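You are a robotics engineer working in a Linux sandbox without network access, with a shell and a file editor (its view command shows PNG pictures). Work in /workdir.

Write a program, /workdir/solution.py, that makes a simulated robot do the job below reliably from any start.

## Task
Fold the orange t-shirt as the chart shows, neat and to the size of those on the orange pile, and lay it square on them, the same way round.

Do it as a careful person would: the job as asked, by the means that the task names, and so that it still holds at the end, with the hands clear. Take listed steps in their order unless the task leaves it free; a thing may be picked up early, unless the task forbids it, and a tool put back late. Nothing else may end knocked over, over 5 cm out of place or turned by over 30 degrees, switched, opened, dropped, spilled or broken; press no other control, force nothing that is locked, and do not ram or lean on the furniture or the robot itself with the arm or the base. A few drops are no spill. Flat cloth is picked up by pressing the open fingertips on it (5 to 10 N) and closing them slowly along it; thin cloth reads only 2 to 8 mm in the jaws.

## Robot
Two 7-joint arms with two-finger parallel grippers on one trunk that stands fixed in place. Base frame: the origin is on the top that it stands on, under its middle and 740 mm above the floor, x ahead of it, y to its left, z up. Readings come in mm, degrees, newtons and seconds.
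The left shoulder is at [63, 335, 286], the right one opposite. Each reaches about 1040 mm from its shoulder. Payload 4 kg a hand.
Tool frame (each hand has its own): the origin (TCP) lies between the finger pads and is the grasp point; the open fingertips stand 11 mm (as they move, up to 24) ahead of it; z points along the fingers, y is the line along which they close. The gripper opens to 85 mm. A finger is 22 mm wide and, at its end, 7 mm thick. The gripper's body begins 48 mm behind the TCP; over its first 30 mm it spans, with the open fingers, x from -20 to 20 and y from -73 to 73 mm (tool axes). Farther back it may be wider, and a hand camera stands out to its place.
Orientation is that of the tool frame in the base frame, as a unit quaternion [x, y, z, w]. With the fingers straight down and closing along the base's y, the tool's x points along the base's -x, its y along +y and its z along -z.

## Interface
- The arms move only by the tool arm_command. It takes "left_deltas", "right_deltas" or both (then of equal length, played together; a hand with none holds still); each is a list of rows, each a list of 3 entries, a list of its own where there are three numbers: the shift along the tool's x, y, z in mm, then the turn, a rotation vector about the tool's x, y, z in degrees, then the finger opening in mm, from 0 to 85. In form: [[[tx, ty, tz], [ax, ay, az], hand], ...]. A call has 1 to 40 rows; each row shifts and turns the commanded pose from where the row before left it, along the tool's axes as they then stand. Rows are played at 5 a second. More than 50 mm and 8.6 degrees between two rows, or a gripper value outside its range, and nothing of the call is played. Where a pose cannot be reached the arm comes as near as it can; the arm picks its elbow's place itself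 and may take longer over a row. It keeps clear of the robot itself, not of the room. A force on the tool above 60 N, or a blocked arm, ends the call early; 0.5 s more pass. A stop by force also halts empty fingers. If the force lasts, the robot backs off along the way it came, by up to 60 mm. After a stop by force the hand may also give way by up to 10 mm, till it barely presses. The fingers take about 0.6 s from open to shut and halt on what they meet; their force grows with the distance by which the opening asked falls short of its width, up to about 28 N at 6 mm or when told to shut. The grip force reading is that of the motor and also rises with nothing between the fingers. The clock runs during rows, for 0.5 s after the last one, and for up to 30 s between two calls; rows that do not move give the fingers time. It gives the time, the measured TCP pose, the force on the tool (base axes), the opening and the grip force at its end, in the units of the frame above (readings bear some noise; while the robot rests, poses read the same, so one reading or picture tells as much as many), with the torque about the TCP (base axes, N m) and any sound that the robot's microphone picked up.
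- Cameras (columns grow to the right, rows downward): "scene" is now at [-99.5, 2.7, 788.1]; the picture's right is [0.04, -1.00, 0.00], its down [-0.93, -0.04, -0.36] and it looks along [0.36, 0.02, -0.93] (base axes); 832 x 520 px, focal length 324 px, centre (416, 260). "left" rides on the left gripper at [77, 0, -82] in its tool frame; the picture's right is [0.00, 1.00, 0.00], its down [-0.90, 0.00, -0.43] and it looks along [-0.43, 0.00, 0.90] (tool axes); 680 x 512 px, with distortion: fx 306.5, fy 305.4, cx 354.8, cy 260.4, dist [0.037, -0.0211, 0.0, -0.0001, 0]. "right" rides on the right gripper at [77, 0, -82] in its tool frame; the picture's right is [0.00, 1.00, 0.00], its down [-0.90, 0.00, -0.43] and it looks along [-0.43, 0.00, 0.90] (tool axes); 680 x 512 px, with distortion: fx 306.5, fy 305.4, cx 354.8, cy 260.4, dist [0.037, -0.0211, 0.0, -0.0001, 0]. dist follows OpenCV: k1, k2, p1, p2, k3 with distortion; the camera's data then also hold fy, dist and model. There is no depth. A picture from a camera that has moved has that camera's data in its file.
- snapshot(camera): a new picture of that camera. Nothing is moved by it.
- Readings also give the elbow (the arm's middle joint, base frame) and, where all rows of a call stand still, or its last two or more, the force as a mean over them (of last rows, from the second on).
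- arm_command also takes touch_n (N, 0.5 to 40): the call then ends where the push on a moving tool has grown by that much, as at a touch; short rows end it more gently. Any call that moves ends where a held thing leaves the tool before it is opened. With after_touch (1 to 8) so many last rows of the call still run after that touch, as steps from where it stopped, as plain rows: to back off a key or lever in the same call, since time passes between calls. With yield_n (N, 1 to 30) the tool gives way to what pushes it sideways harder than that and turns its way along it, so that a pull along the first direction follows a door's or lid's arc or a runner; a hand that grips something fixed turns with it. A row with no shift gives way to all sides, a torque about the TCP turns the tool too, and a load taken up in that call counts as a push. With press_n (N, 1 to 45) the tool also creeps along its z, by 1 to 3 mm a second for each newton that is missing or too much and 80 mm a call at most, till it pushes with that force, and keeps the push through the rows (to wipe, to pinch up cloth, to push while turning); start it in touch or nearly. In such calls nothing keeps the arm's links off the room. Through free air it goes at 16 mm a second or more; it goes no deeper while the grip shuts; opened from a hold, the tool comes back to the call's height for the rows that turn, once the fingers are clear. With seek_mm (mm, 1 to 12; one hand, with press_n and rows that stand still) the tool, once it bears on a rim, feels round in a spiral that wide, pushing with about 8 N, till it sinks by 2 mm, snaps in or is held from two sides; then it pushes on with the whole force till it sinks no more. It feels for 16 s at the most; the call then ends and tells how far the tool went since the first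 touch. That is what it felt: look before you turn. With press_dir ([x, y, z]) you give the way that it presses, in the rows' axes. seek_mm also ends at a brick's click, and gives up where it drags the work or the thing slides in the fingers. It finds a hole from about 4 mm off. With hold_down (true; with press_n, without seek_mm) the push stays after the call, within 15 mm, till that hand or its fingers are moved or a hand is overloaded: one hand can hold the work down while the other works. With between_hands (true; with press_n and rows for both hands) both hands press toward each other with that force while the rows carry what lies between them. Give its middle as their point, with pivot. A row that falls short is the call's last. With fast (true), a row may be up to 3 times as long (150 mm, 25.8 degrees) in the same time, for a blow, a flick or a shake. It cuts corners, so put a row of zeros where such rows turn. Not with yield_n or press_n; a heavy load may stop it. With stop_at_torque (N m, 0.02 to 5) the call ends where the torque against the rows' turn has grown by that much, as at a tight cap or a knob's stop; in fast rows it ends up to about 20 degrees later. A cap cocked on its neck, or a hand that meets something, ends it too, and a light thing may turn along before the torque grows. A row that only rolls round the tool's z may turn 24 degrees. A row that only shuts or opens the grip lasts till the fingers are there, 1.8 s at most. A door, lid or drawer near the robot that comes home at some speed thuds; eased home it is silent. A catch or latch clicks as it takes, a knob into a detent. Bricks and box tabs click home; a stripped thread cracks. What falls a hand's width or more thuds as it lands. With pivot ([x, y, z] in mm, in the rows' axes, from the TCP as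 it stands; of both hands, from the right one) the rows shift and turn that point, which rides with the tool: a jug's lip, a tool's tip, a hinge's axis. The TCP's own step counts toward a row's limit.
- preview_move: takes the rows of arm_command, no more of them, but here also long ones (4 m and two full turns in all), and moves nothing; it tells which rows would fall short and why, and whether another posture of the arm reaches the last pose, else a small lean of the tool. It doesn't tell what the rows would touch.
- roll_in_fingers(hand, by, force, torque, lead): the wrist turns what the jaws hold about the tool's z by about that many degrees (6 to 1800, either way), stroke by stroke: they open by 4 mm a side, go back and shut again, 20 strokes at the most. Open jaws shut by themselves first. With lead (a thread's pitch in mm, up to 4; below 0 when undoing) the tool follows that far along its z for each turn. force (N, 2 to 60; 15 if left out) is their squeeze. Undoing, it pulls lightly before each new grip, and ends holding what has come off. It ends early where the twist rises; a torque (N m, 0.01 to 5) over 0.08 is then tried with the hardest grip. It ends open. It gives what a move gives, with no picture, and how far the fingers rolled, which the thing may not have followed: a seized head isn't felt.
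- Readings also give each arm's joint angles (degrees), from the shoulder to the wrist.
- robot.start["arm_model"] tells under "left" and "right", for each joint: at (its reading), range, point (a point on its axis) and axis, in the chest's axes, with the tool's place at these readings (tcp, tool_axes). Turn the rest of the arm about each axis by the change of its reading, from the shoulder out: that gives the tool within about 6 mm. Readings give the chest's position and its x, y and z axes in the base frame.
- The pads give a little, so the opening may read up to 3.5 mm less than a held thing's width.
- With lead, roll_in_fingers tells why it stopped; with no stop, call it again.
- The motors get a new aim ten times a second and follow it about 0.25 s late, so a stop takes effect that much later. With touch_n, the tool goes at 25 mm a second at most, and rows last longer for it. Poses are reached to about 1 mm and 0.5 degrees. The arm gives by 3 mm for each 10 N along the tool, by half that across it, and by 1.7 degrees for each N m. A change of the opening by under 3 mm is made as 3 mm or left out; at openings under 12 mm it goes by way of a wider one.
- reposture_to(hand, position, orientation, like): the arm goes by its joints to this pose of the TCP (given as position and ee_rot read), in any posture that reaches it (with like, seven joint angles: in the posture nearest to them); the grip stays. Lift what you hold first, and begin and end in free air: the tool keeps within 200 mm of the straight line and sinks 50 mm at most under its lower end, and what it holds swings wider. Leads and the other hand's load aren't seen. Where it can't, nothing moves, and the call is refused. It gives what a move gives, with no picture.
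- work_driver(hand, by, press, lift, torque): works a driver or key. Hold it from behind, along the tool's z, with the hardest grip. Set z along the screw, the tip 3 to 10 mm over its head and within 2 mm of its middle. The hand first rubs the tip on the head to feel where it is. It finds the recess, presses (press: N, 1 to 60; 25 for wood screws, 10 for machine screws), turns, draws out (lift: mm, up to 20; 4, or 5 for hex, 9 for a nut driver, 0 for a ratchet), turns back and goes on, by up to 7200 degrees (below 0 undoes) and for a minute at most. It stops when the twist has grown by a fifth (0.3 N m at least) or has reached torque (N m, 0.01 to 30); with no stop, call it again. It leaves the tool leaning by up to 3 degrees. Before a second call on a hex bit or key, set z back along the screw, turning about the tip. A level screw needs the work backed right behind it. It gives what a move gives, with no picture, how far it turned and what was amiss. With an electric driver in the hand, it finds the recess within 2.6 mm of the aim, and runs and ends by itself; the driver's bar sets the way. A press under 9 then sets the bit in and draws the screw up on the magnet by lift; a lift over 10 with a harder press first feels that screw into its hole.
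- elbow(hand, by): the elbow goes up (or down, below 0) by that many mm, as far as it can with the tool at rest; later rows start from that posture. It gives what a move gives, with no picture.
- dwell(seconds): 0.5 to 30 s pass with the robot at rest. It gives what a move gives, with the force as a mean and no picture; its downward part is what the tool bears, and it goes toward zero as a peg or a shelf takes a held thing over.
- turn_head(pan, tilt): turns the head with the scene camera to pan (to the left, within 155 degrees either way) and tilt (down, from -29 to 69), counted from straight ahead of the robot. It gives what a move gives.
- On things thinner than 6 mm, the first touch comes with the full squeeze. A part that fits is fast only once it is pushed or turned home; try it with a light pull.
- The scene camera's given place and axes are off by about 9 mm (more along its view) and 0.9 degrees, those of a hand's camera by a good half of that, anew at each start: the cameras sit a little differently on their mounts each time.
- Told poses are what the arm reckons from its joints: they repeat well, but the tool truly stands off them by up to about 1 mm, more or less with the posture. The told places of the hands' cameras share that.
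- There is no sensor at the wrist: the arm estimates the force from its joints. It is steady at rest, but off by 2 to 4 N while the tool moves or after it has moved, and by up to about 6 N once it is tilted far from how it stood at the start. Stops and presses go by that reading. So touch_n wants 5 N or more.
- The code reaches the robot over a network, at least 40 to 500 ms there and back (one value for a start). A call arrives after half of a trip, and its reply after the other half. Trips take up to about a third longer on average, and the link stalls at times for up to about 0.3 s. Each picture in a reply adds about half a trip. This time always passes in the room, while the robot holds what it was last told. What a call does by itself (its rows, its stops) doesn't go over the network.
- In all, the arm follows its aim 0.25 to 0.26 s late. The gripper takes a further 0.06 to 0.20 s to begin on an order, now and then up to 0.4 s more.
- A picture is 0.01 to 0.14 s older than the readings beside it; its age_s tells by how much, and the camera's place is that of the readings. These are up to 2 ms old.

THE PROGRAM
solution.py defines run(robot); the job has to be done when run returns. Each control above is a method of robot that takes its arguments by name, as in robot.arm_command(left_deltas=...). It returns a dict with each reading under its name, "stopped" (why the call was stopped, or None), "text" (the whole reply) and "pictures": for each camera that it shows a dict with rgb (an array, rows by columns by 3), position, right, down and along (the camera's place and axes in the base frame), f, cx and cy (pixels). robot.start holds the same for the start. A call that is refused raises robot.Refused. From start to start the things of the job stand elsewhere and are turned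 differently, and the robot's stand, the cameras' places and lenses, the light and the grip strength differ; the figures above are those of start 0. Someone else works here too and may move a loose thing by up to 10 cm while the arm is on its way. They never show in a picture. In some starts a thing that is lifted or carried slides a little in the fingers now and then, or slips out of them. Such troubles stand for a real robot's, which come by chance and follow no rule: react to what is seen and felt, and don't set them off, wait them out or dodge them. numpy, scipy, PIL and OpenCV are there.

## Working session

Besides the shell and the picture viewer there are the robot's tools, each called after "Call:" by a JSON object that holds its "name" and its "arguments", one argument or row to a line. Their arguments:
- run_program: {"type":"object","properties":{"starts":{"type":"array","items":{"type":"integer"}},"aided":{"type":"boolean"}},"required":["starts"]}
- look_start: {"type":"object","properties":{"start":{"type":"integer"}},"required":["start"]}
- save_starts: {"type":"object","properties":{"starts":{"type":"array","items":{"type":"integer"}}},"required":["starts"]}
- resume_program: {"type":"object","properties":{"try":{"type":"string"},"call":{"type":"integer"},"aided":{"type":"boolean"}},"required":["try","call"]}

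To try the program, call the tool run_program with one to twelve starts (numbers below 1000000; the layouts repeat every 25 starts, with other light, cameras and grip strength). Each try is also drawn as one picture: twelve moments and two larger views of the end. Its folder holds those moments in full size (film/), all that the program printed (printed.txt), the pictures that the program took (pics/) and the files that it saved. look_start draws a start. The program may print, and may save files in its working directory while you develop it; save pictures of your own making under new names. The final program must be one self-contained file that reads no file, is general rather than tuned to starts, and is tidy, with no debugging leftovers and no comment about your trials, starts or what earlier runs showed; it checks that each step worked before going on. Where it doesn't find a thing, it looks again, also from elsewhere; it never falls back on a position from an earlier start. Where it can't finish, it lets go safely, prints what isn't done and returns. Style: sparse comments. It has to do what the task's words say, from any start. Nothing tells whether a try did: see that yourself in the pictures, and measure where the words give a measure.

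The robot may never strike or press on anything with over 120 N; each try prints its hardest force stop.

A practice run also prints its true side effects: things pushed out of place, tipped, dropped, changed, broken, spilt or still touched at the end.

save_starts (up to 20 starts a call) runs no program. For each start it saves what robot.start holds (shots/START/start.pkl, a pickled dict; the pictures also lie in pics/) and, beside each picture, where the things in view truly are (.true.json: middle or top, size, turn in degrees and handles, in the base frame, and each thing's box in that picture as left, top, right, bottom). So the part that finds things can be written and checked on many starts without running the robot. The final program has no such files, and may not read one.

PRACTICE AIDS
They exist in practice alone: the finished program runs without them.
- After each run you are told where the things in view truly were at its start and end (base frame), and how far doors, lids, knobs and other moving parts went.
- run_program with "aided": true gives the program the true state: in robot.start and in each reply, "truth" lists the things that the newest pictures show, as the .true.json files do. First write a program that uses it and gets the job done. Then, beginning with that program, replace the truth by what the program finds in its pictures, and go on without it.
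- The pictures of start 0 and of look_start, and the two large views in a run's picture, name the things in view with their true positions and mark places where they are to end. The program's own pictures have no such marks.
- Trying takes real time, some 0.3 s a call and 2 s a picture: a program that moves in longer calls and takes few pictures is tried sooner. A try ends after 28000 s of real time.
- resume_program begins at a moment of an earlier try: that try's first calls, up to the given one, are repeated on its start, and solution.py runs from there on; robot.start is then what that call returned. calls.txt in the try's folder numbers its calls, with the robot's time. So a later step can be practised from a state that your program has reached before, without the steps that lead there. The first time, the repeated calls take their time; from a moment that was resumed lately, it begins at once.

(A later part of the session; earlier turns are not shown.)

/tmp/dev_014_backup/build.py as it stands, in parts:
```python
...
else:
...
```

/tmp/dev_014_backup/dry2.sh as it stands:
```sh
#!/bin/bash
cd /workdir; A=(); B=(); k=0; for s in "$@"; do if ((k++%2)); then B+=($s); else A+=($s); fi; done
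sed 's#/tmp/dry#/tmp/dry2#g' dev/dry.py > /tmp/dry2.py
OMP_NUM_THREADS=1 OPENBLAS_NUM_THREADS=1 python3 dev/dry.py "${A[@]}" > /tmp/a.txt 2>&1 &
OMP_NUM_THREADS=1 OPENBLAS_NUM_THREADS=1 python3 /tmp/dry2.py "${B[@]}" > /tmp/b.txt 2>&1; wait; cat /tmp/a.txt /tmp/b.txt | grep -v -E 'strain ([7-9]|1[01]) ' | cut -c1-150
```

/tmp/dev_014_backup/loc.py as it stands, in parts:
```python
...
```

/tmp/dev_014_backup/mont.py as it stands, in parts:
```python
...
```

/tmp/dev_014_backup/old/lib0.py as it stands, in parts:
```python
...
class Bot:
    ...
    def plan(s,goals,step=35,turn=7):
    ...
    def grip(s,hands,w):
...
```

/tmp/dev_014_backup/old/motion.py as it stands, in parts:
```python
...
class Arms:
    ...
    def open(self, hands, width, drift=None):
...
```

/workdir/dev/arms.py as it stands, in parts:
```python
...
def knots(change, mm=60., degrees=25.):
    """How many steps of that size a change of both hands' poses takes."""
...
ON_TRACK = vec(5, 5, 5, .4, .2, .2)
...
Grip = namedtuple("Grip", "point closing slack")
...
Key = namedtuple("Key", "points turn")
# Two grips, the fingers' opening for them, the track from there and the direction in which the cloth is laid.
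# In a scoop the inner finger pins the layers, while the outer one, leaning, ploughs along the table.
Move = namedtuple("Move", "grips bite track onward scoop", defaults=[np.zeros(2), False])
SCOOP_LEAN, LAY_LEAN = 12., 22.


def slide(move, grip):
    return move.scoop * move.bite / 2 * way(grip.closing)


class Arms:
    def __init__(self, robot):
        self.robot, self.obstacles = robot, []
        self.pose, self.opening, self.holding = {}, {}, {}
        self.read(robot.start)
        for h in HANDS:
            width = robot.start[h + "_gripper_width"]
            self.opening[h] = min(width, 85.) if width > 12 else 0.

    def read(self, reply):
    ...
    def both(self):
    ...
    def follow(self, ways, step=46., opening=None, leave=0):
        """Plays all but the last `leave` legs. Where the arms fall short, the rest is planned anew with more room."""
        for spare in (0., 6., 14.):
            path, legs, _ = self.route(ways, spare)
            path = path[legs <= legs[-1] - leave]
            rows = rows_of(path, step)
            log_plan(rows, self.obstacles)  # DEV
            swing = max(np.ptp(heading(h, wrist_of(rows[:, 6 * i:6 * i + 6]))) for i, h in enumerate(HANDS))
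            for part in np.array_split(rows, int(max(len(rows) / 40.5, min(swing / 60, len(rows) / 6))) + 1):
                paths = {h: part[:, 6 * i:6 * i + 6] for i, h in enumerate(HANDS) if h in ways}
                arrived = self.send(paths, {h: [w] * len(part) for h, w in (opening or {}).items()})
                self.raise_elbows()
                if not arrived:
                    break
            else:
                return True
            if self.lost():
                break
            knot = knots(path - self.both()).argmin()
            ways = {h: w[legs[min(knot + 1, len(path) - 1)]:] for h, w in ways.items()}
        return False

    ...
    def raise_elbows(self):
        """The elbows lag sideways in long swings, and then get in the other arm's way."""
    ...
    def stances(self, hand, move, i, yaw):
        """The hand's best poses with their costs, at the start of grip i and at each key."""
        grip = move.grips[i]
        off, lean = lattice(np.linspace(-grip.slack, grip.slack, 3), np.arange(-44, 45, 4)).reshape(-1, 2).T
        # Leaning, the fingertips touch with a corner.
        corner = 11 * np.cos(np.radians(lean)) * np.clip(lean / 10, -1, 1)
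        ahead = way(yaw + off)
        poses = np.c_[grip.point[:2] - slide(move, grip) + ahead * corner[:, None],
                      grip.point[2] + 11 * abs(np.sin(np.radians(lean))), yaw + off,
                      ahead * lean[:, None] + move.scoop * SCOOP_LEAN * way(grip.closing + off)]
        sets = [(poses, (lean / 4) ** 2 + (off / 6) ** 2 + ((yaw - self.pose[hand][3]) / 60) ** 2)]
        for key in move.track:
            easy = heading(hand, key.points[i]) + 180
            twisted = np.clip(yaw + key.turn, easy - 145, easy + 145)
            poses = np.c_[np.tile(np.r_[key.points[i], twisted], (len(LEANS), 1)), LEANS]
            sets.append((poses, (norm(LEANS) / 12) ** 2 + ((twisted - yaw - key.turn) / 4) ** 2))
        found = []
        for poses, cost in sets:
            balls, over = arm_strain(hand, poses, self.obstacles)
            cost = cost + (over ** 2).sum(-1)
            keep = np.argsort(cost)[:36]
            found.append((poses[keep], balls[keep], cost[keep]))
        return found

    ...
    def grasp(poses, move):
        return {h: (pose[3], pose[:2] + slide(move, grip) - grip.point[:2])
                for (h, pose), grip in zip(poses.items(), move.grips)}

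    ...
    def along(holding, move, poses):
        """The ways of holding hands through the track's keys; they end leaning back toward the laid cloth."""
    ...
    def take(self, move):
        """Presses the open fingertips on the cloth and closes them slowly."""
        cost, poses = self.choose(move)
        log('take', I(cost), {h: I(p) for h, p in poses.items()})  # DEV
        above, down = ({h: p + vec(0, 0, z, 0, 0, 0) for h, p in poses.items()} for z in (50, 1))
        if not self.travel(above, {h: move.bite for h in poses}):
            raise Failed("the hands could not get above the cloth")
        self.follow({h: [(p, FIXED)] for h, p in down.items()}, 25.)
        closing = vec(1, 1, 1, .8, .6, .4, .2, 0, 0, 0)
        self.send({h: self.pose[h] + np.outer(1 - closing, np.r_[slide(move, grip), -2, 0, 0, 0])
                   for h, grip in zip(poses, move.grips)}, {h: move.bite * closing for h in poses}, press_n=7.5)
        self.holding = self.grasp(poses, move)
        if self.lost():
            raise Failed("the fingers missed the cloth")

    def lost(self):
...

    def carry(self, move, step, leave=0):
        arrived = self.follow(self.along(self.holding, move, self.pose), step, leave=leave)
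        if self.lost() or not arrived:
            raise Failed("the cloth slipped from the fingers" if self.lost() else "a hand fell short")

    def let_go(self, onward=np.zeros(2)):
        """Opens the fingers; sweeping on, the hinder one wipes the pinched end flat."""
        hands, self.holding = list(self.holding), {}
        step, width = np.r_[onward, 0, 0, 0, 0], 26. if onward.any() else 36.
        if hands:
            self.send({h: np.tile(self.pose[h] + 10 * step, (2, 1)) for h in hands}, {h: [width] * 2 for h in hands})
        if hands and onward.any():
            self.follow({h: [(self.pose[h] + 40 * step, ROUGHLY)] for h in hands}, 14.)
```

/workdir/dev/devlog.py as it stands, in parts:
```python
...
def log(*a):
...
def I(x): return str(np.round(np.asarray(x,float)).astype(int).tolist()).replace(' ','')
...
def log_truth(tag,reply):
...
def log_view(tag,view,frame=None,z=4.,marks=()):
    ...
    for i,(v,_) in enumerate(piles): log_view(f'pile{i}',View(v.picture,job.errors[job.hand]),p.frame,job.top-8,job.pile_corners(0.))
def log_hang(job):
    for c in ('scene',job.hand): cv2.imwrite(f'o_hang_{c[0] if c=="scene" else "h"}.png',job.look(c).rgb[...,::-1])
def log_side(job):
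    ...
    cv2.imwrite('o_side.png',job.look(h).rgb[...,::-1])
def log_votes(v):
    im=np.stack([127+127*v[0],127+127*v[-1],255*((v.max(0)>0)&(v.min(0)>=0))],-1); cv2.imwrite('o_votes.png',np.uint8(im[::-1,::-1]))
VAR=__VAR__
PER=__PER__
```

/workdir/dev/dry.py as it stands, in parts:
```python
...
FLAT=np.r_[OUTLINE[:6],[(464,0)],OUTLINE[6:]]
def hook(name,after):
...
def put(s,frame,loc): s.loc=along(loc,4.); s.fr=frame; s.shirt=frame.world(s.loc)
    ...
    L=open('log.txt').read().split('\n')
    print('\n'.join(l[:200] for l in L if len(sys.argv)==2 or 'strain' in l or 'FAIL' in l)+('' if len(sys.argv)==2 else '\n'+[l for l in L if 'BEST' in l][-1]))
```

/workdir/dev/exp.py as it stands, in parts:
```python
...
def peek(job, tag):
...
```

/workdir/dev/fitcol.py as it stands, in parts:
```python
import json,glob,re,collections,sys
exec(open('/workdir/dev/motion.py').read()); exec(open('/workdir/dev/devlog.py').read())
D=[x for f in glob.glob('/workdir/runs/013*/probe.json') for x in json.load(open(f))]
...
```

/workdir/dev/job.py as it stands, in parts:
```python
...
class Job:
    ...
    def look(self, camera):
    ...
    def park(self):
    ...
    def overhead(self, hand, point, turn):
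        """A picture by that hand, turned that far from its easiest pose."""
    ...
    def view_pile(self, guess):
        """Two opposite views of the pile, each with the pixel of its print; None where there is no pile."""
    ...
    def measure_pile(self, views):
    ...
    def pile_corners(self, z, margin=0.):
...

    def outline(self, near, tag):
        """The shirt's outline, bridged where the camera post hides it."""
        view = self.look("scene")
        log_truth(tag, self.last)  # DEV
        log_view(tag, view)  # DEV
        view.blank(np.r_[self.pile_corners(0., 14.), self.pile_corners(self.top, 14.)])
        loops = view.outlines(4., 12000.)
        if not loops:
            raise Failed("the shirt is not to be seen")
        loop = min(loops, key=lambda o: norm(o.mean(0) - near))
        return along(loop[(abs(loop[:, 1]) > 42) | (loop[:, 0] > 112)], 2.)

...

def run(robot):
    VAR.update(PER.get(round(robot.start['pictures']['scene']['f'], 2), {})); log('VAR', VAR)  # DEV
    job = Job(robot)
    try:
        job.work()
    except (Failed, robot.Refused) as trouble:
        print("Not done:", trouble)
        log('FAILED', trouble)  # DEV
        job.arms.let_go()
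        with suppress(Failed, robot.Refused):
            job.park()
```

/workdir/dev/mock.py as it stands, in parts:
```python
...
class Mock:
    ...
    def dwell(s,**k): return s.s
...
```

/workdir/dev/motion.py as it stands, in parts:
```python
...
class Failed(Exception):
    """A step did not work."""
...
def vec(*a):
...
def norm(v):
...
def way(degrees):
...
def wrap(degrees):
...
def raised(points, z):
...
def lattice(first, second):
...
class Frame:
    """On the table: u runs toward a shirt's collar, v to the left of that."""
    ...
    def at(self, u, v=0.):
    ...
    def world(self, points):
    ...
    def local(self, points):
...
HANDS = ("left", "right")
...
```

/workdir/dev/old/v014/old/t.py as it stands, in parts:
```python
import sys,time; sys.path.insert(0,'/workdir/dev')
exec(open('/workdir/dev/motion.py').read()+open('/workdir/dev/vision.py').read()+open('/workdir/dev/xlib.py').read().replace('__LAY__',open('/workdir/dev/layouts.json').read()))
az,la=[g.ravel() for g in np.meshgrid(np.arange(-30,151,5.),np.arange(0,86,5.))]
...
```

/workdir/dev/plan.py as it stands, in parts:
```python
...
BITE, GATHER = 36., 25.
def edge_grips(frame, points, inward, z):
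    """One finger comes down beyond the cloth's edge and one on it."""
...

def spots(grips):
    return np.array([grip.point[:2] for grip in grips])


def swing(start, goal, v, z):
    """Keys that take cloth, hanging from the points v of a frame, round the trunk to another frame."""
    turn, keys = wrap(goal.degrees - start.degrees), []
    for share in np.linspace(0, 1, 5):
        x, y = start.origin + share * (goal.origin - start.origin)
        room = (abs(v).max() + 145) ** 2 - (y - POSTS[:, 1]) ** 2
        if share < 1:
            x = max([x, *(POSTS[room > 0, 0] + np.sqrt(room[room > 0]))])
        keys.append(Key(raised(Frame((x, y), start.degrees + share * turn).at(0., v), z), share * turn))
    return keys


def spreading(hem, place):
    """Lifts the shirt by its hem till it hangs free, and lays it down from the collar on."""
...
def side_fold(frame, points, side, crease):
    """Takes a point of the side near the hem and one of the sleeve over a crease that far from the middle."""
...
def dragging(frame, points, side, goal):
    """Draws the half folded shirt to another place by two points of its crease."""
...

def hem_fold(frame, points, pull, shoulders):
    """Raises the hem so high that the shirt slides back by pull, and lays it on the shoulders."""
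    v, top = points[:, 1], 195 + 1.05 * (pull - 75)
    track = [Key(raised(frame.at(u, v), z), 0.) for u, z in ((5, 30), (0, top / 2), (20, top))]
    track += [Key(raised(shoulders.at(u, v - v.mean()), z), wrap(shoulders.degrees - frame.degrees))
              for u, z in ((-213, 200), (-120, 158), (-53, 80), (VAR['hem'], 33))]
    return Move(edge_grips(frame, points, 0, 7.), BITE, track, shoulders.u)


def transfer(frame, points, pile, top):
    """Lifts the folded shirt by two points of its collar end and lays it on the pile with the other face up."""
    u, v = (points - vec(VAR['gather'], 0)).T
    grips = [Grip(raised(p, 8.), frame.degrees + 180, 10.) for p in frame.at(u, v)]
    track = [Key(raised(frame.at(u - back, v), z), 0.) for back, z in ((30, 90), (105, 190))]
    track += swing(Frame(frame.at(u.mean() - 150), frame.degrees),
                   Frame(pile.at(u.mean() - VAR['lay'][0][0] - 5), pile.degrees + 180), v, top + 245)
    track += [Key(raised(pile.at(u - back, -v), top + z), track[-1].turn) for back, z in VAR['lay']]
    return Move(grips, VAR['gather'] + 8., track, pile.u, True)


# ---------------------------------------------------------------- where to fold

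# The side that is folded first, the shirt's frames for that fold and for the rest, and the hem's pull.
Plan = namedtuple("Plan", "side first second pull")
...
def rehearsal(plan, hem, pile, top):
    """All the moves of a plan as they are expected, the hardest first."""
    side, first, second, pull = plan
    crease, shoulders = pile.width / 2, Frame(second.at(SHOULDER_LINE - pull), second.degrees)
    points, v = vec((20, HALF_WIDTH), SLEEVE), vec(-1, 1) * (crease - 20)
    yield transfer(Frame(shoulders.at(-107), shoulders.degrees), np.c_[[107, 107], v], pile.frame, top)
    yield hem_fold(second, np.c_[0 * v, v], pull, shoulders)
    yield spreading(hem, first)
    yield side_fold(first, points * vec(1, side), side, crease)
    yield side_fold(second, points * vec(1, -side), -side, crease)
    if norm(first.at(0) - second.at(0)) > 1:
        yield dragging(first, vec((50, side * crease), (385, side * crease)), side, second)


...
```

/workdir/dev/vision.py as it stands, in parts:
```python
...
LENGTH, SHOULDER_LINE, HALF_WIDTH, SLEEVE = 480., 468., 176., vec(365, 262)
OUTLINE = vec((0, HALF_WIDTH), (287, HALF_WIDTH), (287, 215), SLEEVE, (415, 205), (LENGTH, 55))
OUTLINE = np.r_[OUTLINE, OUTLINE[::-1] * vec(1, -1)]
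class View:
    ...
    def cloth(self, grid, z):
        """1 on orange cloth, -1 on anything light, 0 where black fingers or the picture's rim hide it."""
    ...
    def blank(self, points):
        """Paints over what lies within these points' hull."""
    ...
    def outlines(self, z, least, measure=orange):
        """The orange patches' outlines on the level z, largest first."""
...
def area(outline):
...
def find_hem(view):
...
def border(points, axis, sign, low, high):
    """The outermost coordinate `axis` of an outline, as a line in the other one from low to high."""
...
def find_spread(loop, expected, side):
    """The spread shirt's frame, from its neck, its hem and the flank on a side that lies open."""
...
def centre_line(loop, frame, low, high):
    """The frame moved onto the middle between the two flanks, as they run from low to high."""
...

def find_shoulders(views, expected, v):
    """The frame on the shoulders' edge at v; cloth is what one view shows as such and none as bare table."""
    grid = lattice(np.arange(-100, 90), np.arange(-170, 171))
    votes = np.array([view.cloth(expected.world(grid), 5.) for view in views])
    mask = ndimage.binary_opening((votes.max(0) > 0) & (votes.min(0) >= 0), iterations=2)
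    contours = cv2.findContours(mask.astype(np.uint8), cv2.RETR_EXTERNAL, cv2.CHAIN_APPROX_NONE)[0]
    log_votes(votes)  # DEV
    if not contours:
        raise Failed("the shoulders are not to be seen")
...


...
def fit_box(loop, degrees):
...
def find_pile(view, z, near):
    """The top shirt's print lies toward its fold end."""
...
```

```bash
cd /workdir && for r in 009_start2 010_start2 011_start2 012_start2; do echo "== $r"; head -3 runs/$r/log.txt | cut -c1-260; done; grep -n -i -E 'fold end|collar end|turn.?over|transfer' runs/012_start2/solution.py runs/010_start2/solution.py runs/011_start2/solution.py| cut -c1-220; awk '/^def run\(/{p=1} p' runs/012_start2/solution.py | tail -62 | cut -c1-200; python3 dev/mont.py 4 0.55 $(ls runs/012_start*/o_6.png)
```

```text
== 009_start2
err [ 1.3  2.1 -9.8 -0.3  0.2  0.5]
layout 2 var {'across': 0, 'inset': 16, 'lean': 0, 'bite': 40.0}
grasp cost 8 {'left': [342, -67, 3, -10, 0, 0], 'right': [290, -344, 3, 169, -3, 0]}
== 010_start2
err [ 1.3  2.1 -9.8 -0.3  0.2  0.5]
layout 2 var {'bite': 24.0, 'depth': 16, 'drift': 0, 'lean': 0, 'sweep': 1, 'big': 36.0}
grasp cost 8 {'left': [342, -67, 3, -10, 0, 0], 'right': [290, -344, 3, 169, -3, 0]}
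== 011_start2
start t=0.0 [[48, 26, -4, 46, 1, 106, 128], [0, 3, 27, 93, -1, 83, -152]] [[190, 193, 661], [89, -335, 706]]
t=5.8 r=4  | l [399,481,201,200,0,0] e2/0 F[1,0,1] w85.2 g0 | r [429,-520,200,160,0,0] e1/0 F[-1,0,-1] w85.2 g0
go t=5.8 [[9, 16, 42, 107, -12, 60, 17], [-21, 19, 8, 99, -3, 61, 10]] [[181, 318, 689], [189, -386, 682]]
== 012_start2
err [ 1.3  2.1 -9.8 -0.3  0.2  0.5]
layout 2 var {'bite': 36.0, 'depth': 25, 'drift': 0, 'lean': 22, 'sweep': 1, 'big': 44.0, 'taut': 4, 'inset': 20, 'side': 28, 'beta': 35}
grasp cost 8 {'left': [342, -67, 3, -10, 0, 0], 'right': [290, -344, 3, 169, -3, 0]}
    a.carry({h:[F.at(*p,14),G.at(*p,14)] for h,p in q.items()},[0,wrap(G.degrees-F.degrees)],22.)
    a.open(HANDS,36.)
    x.park(); F=G; F.length=470; sl=vec(345,255); hv=175
    if x.look('3'):
        F,P=mount(x,F,1,175,30,230); A=edge_v(P,-1,20,430); log('A edge %.0f %.0f'%(v_at(A,30),v_at(A,420))); hv=v_edge(P,22,1)
        q=P[(P[:,0]>300)&(P[:,0]<430)]; q=q[(F.origin+q@np.array([F.u,F.v]))[:,0]<x.edge-14]; sl=q[(q[:,1]+.2*q[:,0]).argmax()]; log('sleeve',np.int32(sl))
    pts={'left':vec(20,hv),'right':sl+vec(-6,-5)}
    edge_grab(x,{h:(F.at(*p),-F.v) for h,p in pts.items()},var)
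    flip_over(x,pts,{h:F.at(p[0],2*W-p[1]+(22,46)[h=='right']) for h,p in pts.items()},var,14,'4')
    x.park(); B=(vec(0,W),vec(1,0)); pts={'left':vec(0,-75),'right':vec(0,75)}
    if x.look('4'):
        P=F.local(x.loop(F.at(235,0))); A=edge_v(P,-1,20,430); B=edge_v(P,1,20,430)
        log('A edge %.0f %.0f B edge %.0f %.0f'%(v_at(A,30),v_at(A,420),v_at(B,30),v_at(B,420)))
        pts={h:vec(u_edge(P,v,-1),v) for h,v in (('left',v_edge(P,25,-1)+24),('right',v_edge(P,25,1)-24))}
    edge_grab(x,{h:(F.at(*p),F.u) for h,p in pts.items()},var,6.)
    q={h:F.local(a.pose[h]) for h in HANDS}; mid=(q['left'][1]+q['right'][1])/2
    for h in HANDS: q[h][1]+=var['taut']/2*np.sign(q[h][1]-mid)
    a.carry({h:[F.at(*p,30),F.at(p[0]-20,p[1]+15,110),F.at(-10,p[1]+25,195)] for h,p in q.items()},[0,-2,-4],22.)
    neck=F.at(320,10)[:2]
    if x.look('5a'):
        tn=np.array(truth(robot.snapshot(camera='scene'))['neck'][:2])+17*F.u; n=find_neck(x.loop(F.at(200,0)),F.at(320,0)); log('neck seen',n,'truth',tn); neck=tn if n is None else n
    d=unit(neck-F.at(-10,25)[:2]); d=unit(d+F.u); G=Frame(neck-470*d,angle(d)); log('neck',np.int32(neck),G.degrees)
    ways={}
    for h,p in q.items():
        p0=a.pose[h].copy(); ways[h]=[]
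        for k,(u,z) in enumerate([(250,200),(355,150),(412,80),(436,26+.3*var['lean'])]):
            ways[h].append((np.r_[G.at(u,p[1],z),p0[3],p0[4:]+(-d*var['lean']-p0[4:])*(k+1)/4],vec(5,5,5,1,.3,.3)))
    a.follow(ways,25.); let_go(x,{h:d for h in HANDS},var)
    x.park(); pts={'left':vec(228,105-var['inset']),'right':vec(228,-105+var['inset'])}
    if x.look('5'):
        P=G.local(x.loop(G.at(350,0))); log('package',np.int32(P.min(0)),np.int32(P.max(0))); u0=u_edge(P,0,-1)
        A=edge_v(P,-1,u0+15,u0+190); B=edge_v(P,1,u0+15,u0+190)
        pts={h:vec(u_edge(P,v,-1),v) for h,v in (('right',v_edge(P,u0+25,-1)+var['inset']),('left',v_edge(P,u0+25,1)-var['inset']))}
    c=x.lay['pyaw']+90; T=Frame(np.array(x.lay['pile'])-122*way(c),c)
    turn=(c-(G.degrees-180))%360
    edge_grab(x,{h:(G.at(*p),G.u) for h,p in pts.items()},var,8.,var['big'],{'left':turn+40,'right':turn+130},{'left':-G.v*var['side']})
    p0={h:a.pose[h].copy() for h in HANDS}; half=np.linalg.norm((p0['left']-p0['right'])[:2])/2+var['taut']/2; m=(p0['left']+p0['right'])[:2]/2
    sg={'left':1,'right':-1}
    def both(K,wl):
        ways={}
        for h in HANDS:
            ways[h]=[]
            for p,f,beta in K:
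                u=way(G.degrees+turn*f); v=left_of(u); lean=v*(p0[h][4:]@G.v)-u*beta
                ways[h].append((np.r_[p[:2]+v*half*sg[h],p[2],p0[h][3]+turn*f,lean],vec(5,5,5,.5,wl,wl)))
        return ways
    K=[(np.r_[m+G.u*20,70],0,0),(np.r_[m+G.u*70,200],0,0),(np.r_[m+G.u*120+vec(40,0),315],0,0),(vec(340,-260,320),.55,0),(T.at(40,0,320),1,0),(T.at(245,0,315),1,0)]
    a.follow(both(K,.1),30.)
    robot.snapshot(camera='scene'); robot.snapshot(camera='right'); robot.snapshot(camera='left')
    b=var['beta']
    a.follow(both([(T.at(245,0,275),1,0),(T.at(205,0,232),1,0),(T.at(105,0,140),1,b/2),(T.at(14,0,62+.2*b),1,b)],.15),22.)
    w=28.; a.open(HANDS,w)
    a.follow({h:[(a.pose[h]+np.r_[-tool_axes(a.pose[h])[:,2]*30-np.r_[T.u*15,0],0,0,0],vec(5,5,5,.1,.3,.3))] for h in HANDS},14.)
    a.travel({'left':vec(450,50,300,150,0,0)})
    m=T.at(122,0); over=np.r_[m[:2]+unit(m[:2]-SHOULDER['right'][:2])*30,260,heading('right',m)+180,0,0]
    a.travel({'right':over},{'right':85.}); r=robot.snapshot(camera='right'); log_truth('6',r)
    if 'pictures' in r and not isinstance(robot,globals().get('Mock',())):
        v=View(r['pictures']['right']); g=np.stack(np.meshgrid(np.arange(290,-50,-1.),np.arange(170,-170,-1.),indexing='ij'),-1)
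        cv2.imwrite('o_6.png',v.sample(v.rgb,T.origin+g@np.array([T.u,T.v]),60.)[...,::-1])
        a.travel({'right':np.r_[T.at(-60,0,200),over[3],0,0]}); robot.snapshot(camera='right')
V=lambda drift,taut,inset,big,side,beta: dict(bite=36.,depth=25,drift=drift,lean=22,sweep=1,big=big,taut=taut,inset=inset,side=side,beta=beta)
VAR={374.5:V(0, 4, 20, 44.0, 28, 35),364.3:V(1, 4, 20, 44.0, 28, 10),407.2:V(0, 4, 30, 44.0, 28, 10),313.4:V(1, 8, 20, 56.0, 28, 10),313.5:V(0, 8, 16, 36.0, 28, 10),347.0:V(1, 0, 24, 56.0, 16, 35),324
```

View /workdir/pics/t.png

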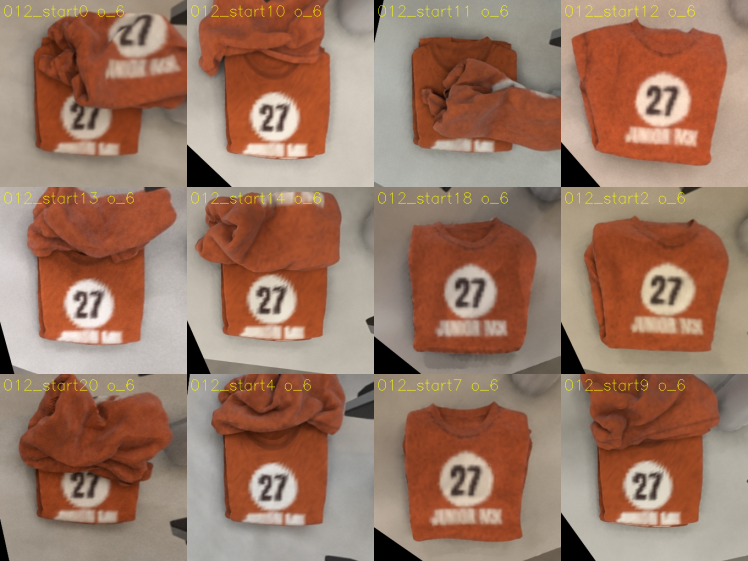

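```bash
cd /workdir && for s in 12 18 2 7; do grep -E '^## (5|6) ' runs/012_start$s/log.txt | cut -c1-260; done; python3 dev/loc.py 012 12,18,2,7 6; for s in 10 4 14 2 7; do echo == $s; awk '/^package/{p=1} p' runs/012_start$s/log.txt | cut -c1-230 | grep -E 'w[0-9]\.|!!' | head -8; done
```

```text
## 5 t=None [[129, -153, 5], [200, -150, 6], [103, -51, 15], [181, -44, 16]] [151, -159, 2] top 51.0 c [[79, 76, 12], [53, -132, 4], [247, -165, 25], [280, 54, 25]]
## 6 t=None [[76, -686, 11], [166, -478, 38], [118, -603, 48], [82, -632, 45]] [74, -537, 34] top 77.0 c [[119, -446, 42], [52, -714, 50], [260, -728, 55], [336, -545, 65]]
## 5 t=None [[143, -144, 4], [194, -142, 5], [114, -45, 15], [150, -55, 19]] [158, -152, 2] top 46.0 c [[100, 89, 14], [58, -124, 5], [248, -167, 35], [296, 49, 22]]
## 6 t=None [[118, -627, 46], [195, -466, 30], [164, -580, 51], [186, -591, 51]] [108, -550, 41] top 72.0 c [[170, -443, 30], [81, -651, 49], [307, -724, 63], [369, -549, 58]]
## 5 t=None [[124, -160, 7], [171, -163, 3], [96, -59, 14], [145, -72, 19]] [140, -169, 2] top 44.0 c [[82, 71, 15], [50, -144, 5], [223, -186, 5], [281, 35, 9]]
## 6 t=None [[159, -668, 16], [124, -454, 40], [160, -565, 47], [158, -581, 46]] [98, -547, 35] top 78.0 c [[319, -418, 61], [97, -433, 28], [139, -674, 53], [352, -614, 56]]
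## 5 t=None [[136, -147, 4], [193, -165, 4], [115, -51, 14], [176, -49, 20]] [154, -159, 2] top 41.0 c [[103, 75, 5], [63, -133, 4], [245, -181, 24], [302, 39, 22]]
## 6 t=None [[107, -586, 48], [181, -419, 51], [160, -573, 49], [197, -535, 50]] [103, -513, 43] top 74.0 c [[155, -410, 48], [76, -614, 47], [300, -682, 60], [361, -503, 57]]
== 12
6 top 77.0 hem (83,111,11) (54,-113,38) cuff (66,19,48) (92,57,45) neck (126,-31,34) box (108,-131,42) (98,144,50) (-104,100,55) (-127,-95,65)
== 18
6 top 72.0 hem (88,65,46) (70,-112,30) cuff (60,5,51) (36,7,51) neck (123,-3,41) box (102,-125,30) (114,100,49) (-122,91,63) (-121,-94,58)
== 2
6 top 78.0 hem (92,106,16) (78,-109,40) cuff (68,6,47) (73,21,46) neck (124,-24,35) box (-119,-100,61) (99,-135,28) (113,108,53) (-107,97,56)
== 7
6 top 74.0 hem (82,71,48) (73,-110,51) cuff (38,40,49) (17,-8,50) neck (112,4,43) box (101,-110,48) (101,108,47) (-131,91,60) (-124,-97,57)
== 10
t=140.4 r=921  | l [284,-5,11,-10,-27,5] e7/0 F[2,4,8] w7.2 g23 | r [131,32,10,171,0,1] e4/1 F[1,3,8] w7.5 g27
t=149.1 r=1054  | l [86,-451,314,67,-21,-28] e3/1 F[0,3,-1] w6.4 g20 | r [18,-603,316,246,-11,-10] e2/1 F[1,1,-1] w6.8 g25
t=153.9 r=1111  | l [86,-450,298,67,-21,-27] e328/18 F[0,1,-2] w6.4 g20 !!SHORT q[68,58,-44,29,14,74,26] | r [19,-602,296,245,-11,-9] e328/12 F[1,1,-2] w6.8 g25 !!SHORT q[-51,-14,25,117,20,70,136]
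== 4
t=136.7 r=843  | l [295,32,13,-8,-28,4] e5/0 F[0,1,5] w6.8 g21 | r [140,62,9,163,0,0] e3/1 F[0,2,6] w4.3 g21
t=145.6 r=965  | l [75,-558,314,115,-30,-51] e26/5 F[1,0,-1] w5.6 g21 !!SHORT q[65,60,-37,40,-14,40,0] | r [116,-714,319,280,-26,-27] e4/0 F[-1,1,0] w3.1 g21
t=146.4 r=972  | l [71,-560,315,115,-31,-52] e75/17 F[0,-2,-2] w5.6 g21 !!SHORT q[65,60,-38,40,-14,40,0] | r [97,-726,315,278,-28,-29] e28/4 F[-2,2,0] w3.1 g21 !!SHORT q[49,-14,90,115,57,77,119]
t=148.1 r=996  | l [14,-586,282,114,-41,-54] e308/33 F[0,-1,-2] w5.6 g21 !!SHORT q[67,69,-46,37,-18,37,9] | r [72,-737,278,272,-26,-28] e314/21 F[-1,1,1] w3.1 g20 !!SHORT q[48,-16,96,119,60,70,113]
t=152.3 r=1032  | l [44,-555,294,114,-41,-54] e729/77 F[1,0,-3] w28.5 g0 !!SHORT q[61,66,-48,46,-20,35,12]
== 14
t=153.2 r=1124  | l [283,4,10,-13,-24,6] e7/1 F[0,2,5] w6.5 g18 | r [112,52,11,167,0,0] e2/1 F[-2,0,9] w6.5 g41
t=161.8 r=1245  | l [138,-475,315,97,-20,-34] e73/10 F[-1,0,-2] w4.3 g40 !!SHORT q[66,56,-35,30,3,67,4] | r [143,-658,317,275,-16,-14] e56/6 F[1,3,0] w6.0 g40 !!SHORT q[41,-20,76,107,40,86,122]
t=163.9 r=1273  | l [122,-477,307,97,-21,-33] e295/9 F[-1,-2,-3] w4.3 g41 !!SHORT q[66,57,-35,30,2,67,4] | r [129,-659,306,274,-17,-15] e303/23 F[1,-1,1] w6.0 g41 !!SHORT q[39,-20,75,110,42,85,121]
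== 2
t=176.4 r=1237  | l [258,31,15,-10,-35,6] e4/0 F[1,-2,7] w7.5 g10 | r [93,64,11,180,-16,0] e4/0 F[2,0,7] w6.8 g5
t=184.9 r=1333  | l [86,-488,310,102,-29,-34] e5/0 F[0,1,-1] w4.4 g30 | r [125,-655,312,286,-28,-18] e3/0 F[1,0,-1] w2.9 g29
t=190.3 r=1417  | l [311,-435,68,103,-31,-43] e1/0 F[0,1,1] w4.4 g30 | r [348,-604,68,293,-36,-24] e2/1 F[1,1,-1] w2.9 g30
== 7
t=190.9 r=1340  | l [269,40,13,-8,-31,4] e4/0 F[2,0,7] w8.1 g8 | r [133,69,9,182,0,0] e3/1 F[-1,0,7] w8.5 g16
t=199.8 r=1427  | l [120,-437,312,69,-15,-39] e4/0 F[2,0,1] w4.4 g40 | r [70,-570,314,258,-10,-7] e2/0 F[2,-1,0] w7.8 g13
t=209.2 r=1519  | l [337,-521,66,70,-11,-42] e2/0 F[2,1,4] w4.4 g41 | r [284,-654,63,259,-11,4] e2/0 F[0,1,0] w7.8 g12
```

```bash
cd /workdir && grep -h '^side' runs/014_*/log.txt | cut -c1-60 | awk '{print $3}' | sort | uniq -c; mkdir -p dev/old/v017 && cp dev/{motion,arms,vision,plan,job,devlog}.py dev/old/v017/ && python3 - <<'E'
def sub(f,pairs):
    s=open(f).read()
    for a,b in pairs:
        if isinstance(a,tuple):
            i=s.index(a[0]); j=s.index(a[1],i) if a[1] else len(s); s=s[:i]+b+s[j:]
        else:
            assert a in s,(f,a); s=s.replace(a,b)
    open(f,'w').write(s)
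sub('dev/arms.py',[
(('# Two grips, the fingers','class Arms:'),'''# Two grips, the fingers' opening for them, the track from there and the direction in which the cloth is laid.
# In a scoop the hand leans by that angle: the inner finger pins the layers, the outer one ploughs along the table.
Move = namedtuple("Move", "grips bite track onward scoop", defaults=[np.zeros(2), 0.])
LAY_LEAN = 22.


def slide(move, grip):
    """How the hand moves while its fingers close."""
    half = move.bite / 2 * (move.scoop > 0)
    return np.r_[half * way(grip.closing), -max(2, half * np.sin(np.radians(move.scoop)) - 2.5)]


'''),
("        self.robot, self.obstacles = robot, []\n","        self.robot, self.obstacles, self.trail, self.outward = robot, [], [], np.zeros(2)\n"),
("grip.point[:2] - slide(move, grip) + ahead","grip.point[:2] - slide(move, grip)[:2] + ahead"),
("move.scoop * SCOOP_LEAN * way","move.scoop * way"),
("pose[:2] + slide(move, grip) - grip.point[:2]","pose[:2] + slide(move, grip)[:2] - grip.point[:2]"),
("np.r_[slide(move, grip), -2, 0, 0, 0]","np.r_[slide(move, grip), 0, 0, 0]"),
("        self.holding = self.grasp(poses, move)\n","        self.holding, self.outward = self.grasp(poses, move), -way(move.grips[0].closing)\n        self.trail = [self.both() + np.tile([0, 0, 14, 0, 0, 0], 2)]\n"),
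("                self.raise_elbows()\n                if not arrived:","                self.raise_elbows()\n                self.trail += list(part[:knots(part - self.both()).argmin() + 1][::-3][::-1])\n                if not arrived:"),
(('    def carry(self','    def let_go'),'''    def carry(self, move, step, start=0, stop=None):
        """Follows that part of the track."""
        ways = self.along(self.holding, move._replace(track=move.track[start:]), self.pose)
        arrived = self.follow(ways, step, leave=len(move.track[stop:]) if stop else 0)
        if self.lost() or not arrived:
            raise Failed("the cloth slipped from the fingers" if self.lost() else "a hand fell short")

    def put_back(self):
        """Lays what the hands still hold down where they took it."""
        if self.holding:
            self.follow({h: [(poses[6 * i:6 * i + 6], ON_TRACK) for poses in self.trail[::-1]]
                         for i, h in enumerate(HANDS)}, 26.)
            self.let_go(self.outward)

'''),
])
sub('dev/plan.py',[
(('def spots(','def swing'),'''def scooping(frame, pins, inward, bite, lean, track, onward):
    z = 2 + (bite / 2 + 7) * np.sin(np.radians(lean))
    return Move([Grip(raised(p, z), frame.degrees + inward, 10.) for p in frame.world(pins)], bite, track, onward, lean)


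def spots(grips):
    return np.array([grip.point[:2] for grip in grips])


'''),
(('def hem_fold(','# ---------------------------------------------------------------- where'),'''def hem_fold(frame, points, pull, shoulders):
    """Raises the hem so high that the shirt slides back by pull, and lays it just short of the shoulders."""
    lean, gather = VAR['hs']
    v, top = points[:, 1], 220 - gather + 1.05 * (pull - 75)
    track = [Key(raised(frame.at(u, v), z), 0.) for u, z in ((gather - 15, 30), (0, top / 2), (20, top))]
    track += [Key(raised(shoulders.at(u + VAR['hem'] - gather, v - v.mean()), z), wrap(shoulders.degrees - frame.degrees))
              for u, z in ((-180, 200), (-87, 158), (-20, 80), (0, 33))]
    if not lean:  # DEV
        return Move(edge_grips(frame, points, 0, 7.), BITE, track, shoulders.u)  # DEV
    return scooping(frame, points + vec(gather, 0), 0, gather + 8., lean, track, shoulders.u)


def transfer(frame, pins, bite, pile, top):
    """Lifts the folded shirt by two points of its collar end and lays it on the pile with the other face up."""
    u, v = pins.T
    track = [Key(raised(frame.at(u - back, v), z), 0.) for back, z in ((42, 100), (105, 190))]
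    track += swing(Frame(frame.at(u.mean() - 150), frame.degrees),
                   Frame(pile.at(u.mean() - VAR['lay'][0][0] - 5), pile.degrees + 180), v, top + 245)
    track += [Key(raised(pile.at(u - back, -v), top + z), track[-1].turn) for back, z in VAR['lay']]
    return scooping(frame, pins, 180, bite, VAR['ts'], track, pile.u)


'''),
("np.c_[[107, 107], v], pile.frame, top)","np.c_[[66, 66], v], 50., pile.frame, top)"),
])
sub('dev/vision.py',[
(('def find_shoulders(','    if not contours'),'''def lying(views, grid, z):
    """Where one view shows cloth and none the bare table."""
    votes = np.array([view.cloth(grid, z) for view in views])
    log_votes(votes)  # DEV
    return (votes.max(0) > 0) & (votes.min(0) >= 0)


def find_shoulders(views, expected, v):
    """The frame on the shoulders' edge at v."""
    grid = lattice(np.arange(-100, 90), np.arange(-170, 171))
    mask = ndimage.binary_opening(lying(views, expected.world(grid), 5.), iterations=2)
    contours = cv2.findContours(mask.astype(np.uint8), cv2.RETR_EXTERNAL, cv2.CHAIN_APPROX_NONE)[0]
'''),
])
sub('dev/devlog.py',[
("def log_votes(v):\n","def log_votes(v):\n    if v.shape[1]<100: return\n"),
("def log_hang(job):","def peek(job,tag):\n    for h in HANDS:\n        w=job.look(h); cv2.imwrite(f'o_{tag}_{h[0]}.png',w.rgb[...,::-1])\n    log_truth(tag,job.last)\ndef log_hang(job):"),
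])
sub('dev/job.py',[
(('    def outline(self','def run(robot)'),'''    def outline(self, tag=None):
        """The shirt's outline, bridged where the camera post hides it."""
        view = self.look("scene")
        tag and (log_truth(tag, self.last), log_view(tag, view))  # DEV
        view.blank(np.r_[self.pile_corners(0., 14.), self.pile_corners(self.top, 14.)])
        loops = view.outlines(4., 12000.)
        if not loops:
            raise Failed("the shirt is not to be seen")
        loop = min(loops, key=lambda o: norm(o.mean(0) - self.frame.at(240)))
        return along(loop[(abs(loop[:, 1]) > 42) | (loop[:, 0] > 112)], 2.)

    def play(self, move, step):
        self.arms.take(move)
        self.arms.carry(move, step)
        self.arms.let_go(move.onward)
        self.park()

    def locate(self, expected, side):
        """Finds the spread shirt anew, by its open side; gives its outline in its own frame."""
        loop = self.outline()
        frame = find_spread(loop, expected, side)
        if frame is None:
            raise Failed("the shirt does not lie spread out")
        self.frame = frame
        return frame.local(loop)

    def spread(self):
        hem = find_hem(self.look("scene"))
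        if hem is None:
            raise Failed("the hem's corners are not to be seen")
        self.frame = self.plan.first
        self.play(spreading(hem, self.frame), 36.)
        self.outline('flat')  # DEV
        points = self.locate(self.frame, self.plan.side)
        log('spread', I(np.ptp(points, axis=0)), I(area(points) / 1000), I(self.plan.first.local(self.frame.at(240))))  # DEV
        if np.ptp(points[:, 0]) < LENGTH - 45 or area(points) < .7 * area(OUTLINE):
            raise Failed("the shirt does not lie flat")

    def on_table(self, points, side):
        """Moves points in from that side of the shirt as far as they hang over the table's edge."""
        over = (14 - self.edge.local(self.frame.world(points))[:, 0]).clip(0)
        return points - np.outer(over / max(abs(self.frame.v @ self.edge.u), .5), vec(0, side))

    def fold_side(self, side):
        points, crease = self.locate(self.frame, side), self.pile.width / 2
        sleeve = self.on_table(points[abs(points[:, 0] - SLEEVE[0]) < 22], side)
        points = self.on_table(vec((20, border(points, 1, side, 20, 120)(20)), sleeve[(side * sleeve[:, 1]).argmax()]), side)
        log('side', side, I(self.frame.origin), I(self.frame.degrees), I(points))  # DEV
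        if (side * points[:, 1]).min() < crease:
            raise Failed("a side of the shirt is out of reach")
        self.play(side_fold(self.frame, points, side, crease), 25.)
        points = self.frame.local(self.outline('drag' if side == self.plan.side else 'strip'))
        flank = [side * border(points, 1, side, u - 30, u + 30)(u) for u in (40, 160, 280, 410)]
        log('crease', I(flank))  # DEV
        if max(flank) > crease + 35:
            raise Failed("a side of the shirt is not folded in")

    def drag(self, side):
        points, goal = self.frame.local(self.outline()), self.plan.second
        points = vec(*[(u, border(points, 1, side, u - 30, u + 30)(u)) for u in (50, 385)])
        log('drag', I(points))  # DEV
        self.play(dragging(self.frame, points, side, goal), 22.)
        self.outline('half')  # DEV
        self.locate(goal, -side)
        log('dragged', I(goal.local(self.frame.at(vec(0, LENGTH)))))  # DEV
        if abs(goal.local(self.frame.at(vec(0, LENGTH)))[:, 1]).max() > 40:
            raise Failed("the shirt did not come along")

    def fold_hem(self):
        loop = self.outline()
        frame = centre_line(loop, self.frame, 20, 430)
        frame = Frame(frame.at(border(frame.local(loop), 0, -1, -70, 70)(0)), frame.degrees)
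        points = frame.local(loop)
        log('strip', [I(border(points, 1, s, u - 30, u + 30)(u)) for s in (-1, 1) for u in (40, 160, 280, 410)])  # DEV
        if points[:, 0].max() < 330:
            raise Failed("the shirt does not lie at its full length")
        v = vec(*[border(points, 1, side, 10, 90)(20) - VAR['hin'] * side for side in (-1, 1)])
        points = np.c_[[border(points, 0, -1, at - 20, at + 20)(at) for at in v * 82 / abs(v)], v]
        expected = Frame(frame.at(SHOULDER_LINE - self.plan.pull), frame.degrees)
        move = hem_fold(frame, points, self.plan.pull, expected)
        self.arms.take(move)
        self.arms.carry(move, 24., stop=-2)
        shoulders = find_shoulders([self.look(h) for h in HANDS], expected, vec(-82, 82))
        log_truth('lift', self.last)  # DEV
        log('shoulders', self.plan.pull, I(expected.local(shoulders.origin)), I(shoulders.degrees - frame.degrees))  # DEV
        self.arms.carry(hem_fold(frame, points, self.plan.pull, shoulders), 22., start=-2)
        self.arms.let_go(move.onward)
        self.frame = Frame(shoulders.at(-107), shoulders.degrees)
        self.park()

    def view_folded(self):
        """The folded shirt from above, and its outline in its own frame."""
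        view = self.overhead(self.hand, self.frame.origin, 0.)
        self.seen = view  # DEV
        log_truth('pack', self.last)  # DEV
        view.blank(np.r_[self.pile_corners(0., 14.), self.pile_corners(self.top, 14.)])
        loops = view.outlines(12., 25000.)
        if not loops:
            raise Failed("the folded shirt is not to be seen")
        loop = min(loops, key=lambda o: norm(o.mean(0) - self.frame.origin))
        box = fit_box(loop, self.frame.degrees)
        if max(abs(box.length - self.pile.length - 15), abs(box.width - self.pile.width - 10)) > 50:
            raise Failed("the shirt is not folded to the pile's size")
        self.frame = box.frame
        return box, box.frame.local(loop)

    def stack(self):
        views = self.view_pile(self.pile.frame.origin)
        if not views:
            raise Failed("the pile is gone")
        self.measure_pile(views)
        log('pile', I(self.pile.frame.origin), round(self.pile.frame.degrees, 1), I([self.pile.length, self.pile.width]))  # DEV
        box, points = self.view_folded()
        v = vec(-1, 1) * VAR['tv']
        ends = vec(*[border(points, 0, 1, at - 12, at + 12)(at) for at in v])
        # The hem may hide the shoulders, which slope away from the collar.
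        pins = np.c_[np.minimum(ends, box.length / 2 - .45 * (abs(v) - 54)) - VAR['gather'], v]
        move = transfer(box.frame, pins, min((ends - pins[:, 0]).max() + 8, 70), self.pile.frame, self.top)
        log('pack', I(box.frame.origin), I(box.frame.degrees), I([box.length, box.width]), I(ends), I(pins), I(move.bite))  # DEV
        self.n = getattr(self, 'n', 0) + 1  # DEV
        log_view(f'pack{self.n}', self.seen, box.frame, 12., box.frame.world(np.r_[pins, np.c_[ends, v]]))  # DEV
        self.park()
        self.arms.take(move)
        self.arms.carry(move, 26., stop=1)
        views, patch = [self.look(h) for h in HANDS], lattice(np.arange(-10, 32, 2), np.arange(-30, 31, 2))
        left = [lying(views, box.frame.world(pin + patch), 3.).mean() for pin in pins]
        log('left behind', np.round(left, 2)); log_truth('up', self.last)  # DEV
        [(log_view(f'up{self.n}{h[0]}', w, box.frame, 3., box.frame.world(pins)), cv2.imwrite(f'o_raw{self.n}{h[0]}.png', w.rgb[..., ::-1])) for h, w in zip(HANDS, views)]  # DEV
        if max(left) > .2:
            raise Failed("a layer of the shirt stayed on the table")
        self.arms.carry(move, 26., 1, -4)
        self.robot.dwell(seconds=1)
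        peek(self, 'hang')  # DEV
        self.arms.carry(move, 22., -4)
        peek(self, 'laid')  # DEV
        self.arms.let_go(move.onward)
        self.park()

    def inspect(self):
        view = self.overhead(self.hand, self.pile.frame.origin, 0.)
        log_truth('end', self.last)  # DEV
        log_view('end', view, self.pile.frame, self.top + 18, self.pile_corners(0.))  # DEV
        top = find_pile(view, self.top + 18, self.pile.frame.origin)
        log('end', top and (I(self.pile.frame.local(top.frame.origin)), round(wrap(top.frame.degrees - self.pile.frame.degrees), 1), I([top.length, top.width]), I(self.pile.frame.local(top.mark) - self.pile.frame.local(self.pile.mark))))  # DEV
        log_side(self)  # DEV
        self.park()

    def attempt(self, step, *args):
        """A step that fails is undone, as far as the hands still hold it, and begun again with a new look."""
        for last in (False, False, True):
            try:
                return step(*args)
            except Failed as trouble:  # DEV
                log('RETRY', step.__name__, trouble)  # DEV
                self.arms.put_back()
                if last:
                    raise
                self.park()

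    def work(self):
        self.attempt(self.survey)
        side, first, second, _ = self.plan
        self.attempt(self.spread)
        self.attempt(self.fold_side, side)
        if norm(first.origin - second.origin) > 1:
            self.attempt(self.drag, side)
        self.attempt(self.fold_side, -side)
        self.attempt(self.fold_hem)
        self.attempt(self.stack)
        self.inspect()


'''),
])
E
cat > dev/var.txt <<'E'
BASE=dict(hem=-16,k=(38,66),gather=42,ts=14.,tv=84,hs=(8.,30),hin=20,lay=((218,190),(123,125),(38,60),(-4,22)))
PER={}
E
sed -n '/^def hook/,$p' dev/dry.py | head -20
```

```text
      1 False
     22 True
def hook(name,after):
    f=getattr(Job,name)
    def g(self,*a,**k): r=f(self,*a,**k); after(self,self.robot,*a); return r
    setattr(Job,name,g)
def put(s,frame,loc): s.loc=along(loc,4.); s.fr=frame; s.shirt=frame.world(s.loc)
hook('spread',lambda j,s,*a:put(s,j.plan.first,FLAT))
hook('fold_side',lambda j,s,side,*a:put(s,s.fr,np.c_[s.loc[:,0],side*np.minimum(side*s.loc[:,1],104)]))
hook('drag',lambda j,s,*a:put(s,j.plan.second,s.loc))
hook('fold_hem',lambda j,s,*a:put(s,s.fr,np.c_[np.maximum(s.loc[:,0],240)-j.plan.pull,s.loc[:,1]]))
_fs=find_shoulders
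def find_shoulders(views,expected,v):
    try: _fs(views,expected,v)
    except Failed: pass
    return expected
for i in sys.argv[1:]:
    open('log.txt','w').close(); t=time.time(); m=Sim(int(i))
    try: run(m)
    except Exception: traceback.print_exc()
    print('=====',i,'%.1f s'%(time.time()-t),'sim %.0f'%m.s['time'])
    L=open('log.txt').read().split('\n')
```

```bash
cd /workdir && python3 - <<'E'
s=open('dev/job.py').read()
s=s.replace("""            except Failed as trouble:  # DEV
                log('RETRY', step.__name__, trouble)  # DEV
""","""            except Failed:
                log('RETRY', step.__name__, __import__('sys').exc_info()[1])  # DEV
""")
open('dev/job.py','w').write(s)
d=open('dev/dry.py').read()
i=d.index("hook('spread'"); j=d.index("hook('fold_hem'")
d=d[:i]+'''def after_play(j,s,*a):
    f=sys._getframe(2); n=f.f_code.co_name; side=f.f_locals.get('side')
    if n=='spread': put(s,j.plan.first,FLAT)
    if n=='fold_side': put(s,s.fr,np.c_[s.loc[:,0],side*np.minimum(side*s.loc[:,1],104)])
    if n=='drag': put(s,j.plan.second,s.loc)
hook('play',after_play)
_ly=lying
def lying(views,grid,z): return _ly(views,grid,z)&(grid.shape[0]>50)
'''+d[j:]
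d=d.replace("'strain' in l or 'FAIL' in l","'strain' in l or 'FAIL' in l or 'RETRY' in l")
open('dev/dry.py','w').write(d)
E
python3 dev/build.py && time bash dev/dry2.sh 0 1 2 16 | tail -50
```

```text
===== 0 38.3 s sim 201
   plan strain 15 row 32/33 R axis at [297,-536,287,101,-15,-52,240,-391,287,108,17,4]
plan 1 [210,70] 100 [140,50] 100 120.0 1 1343 BEST
===== 2 58.0 s sim 198
plan 1 [220,-40] 72 [150,-20] 72 120.0 28 772 BEST
===== 1 66.0 s sim 184

plan 1 [300,-60] 140 [300,-140] 144 75.0 15 416 BEST
===== 16 9.5 s sim 180

plan 1 [290,-30] 136 [240,-90] 136 120.0 1 1611 BEST
real	1m36.959s
user	2m45.789s
sys	0m5.071s
```

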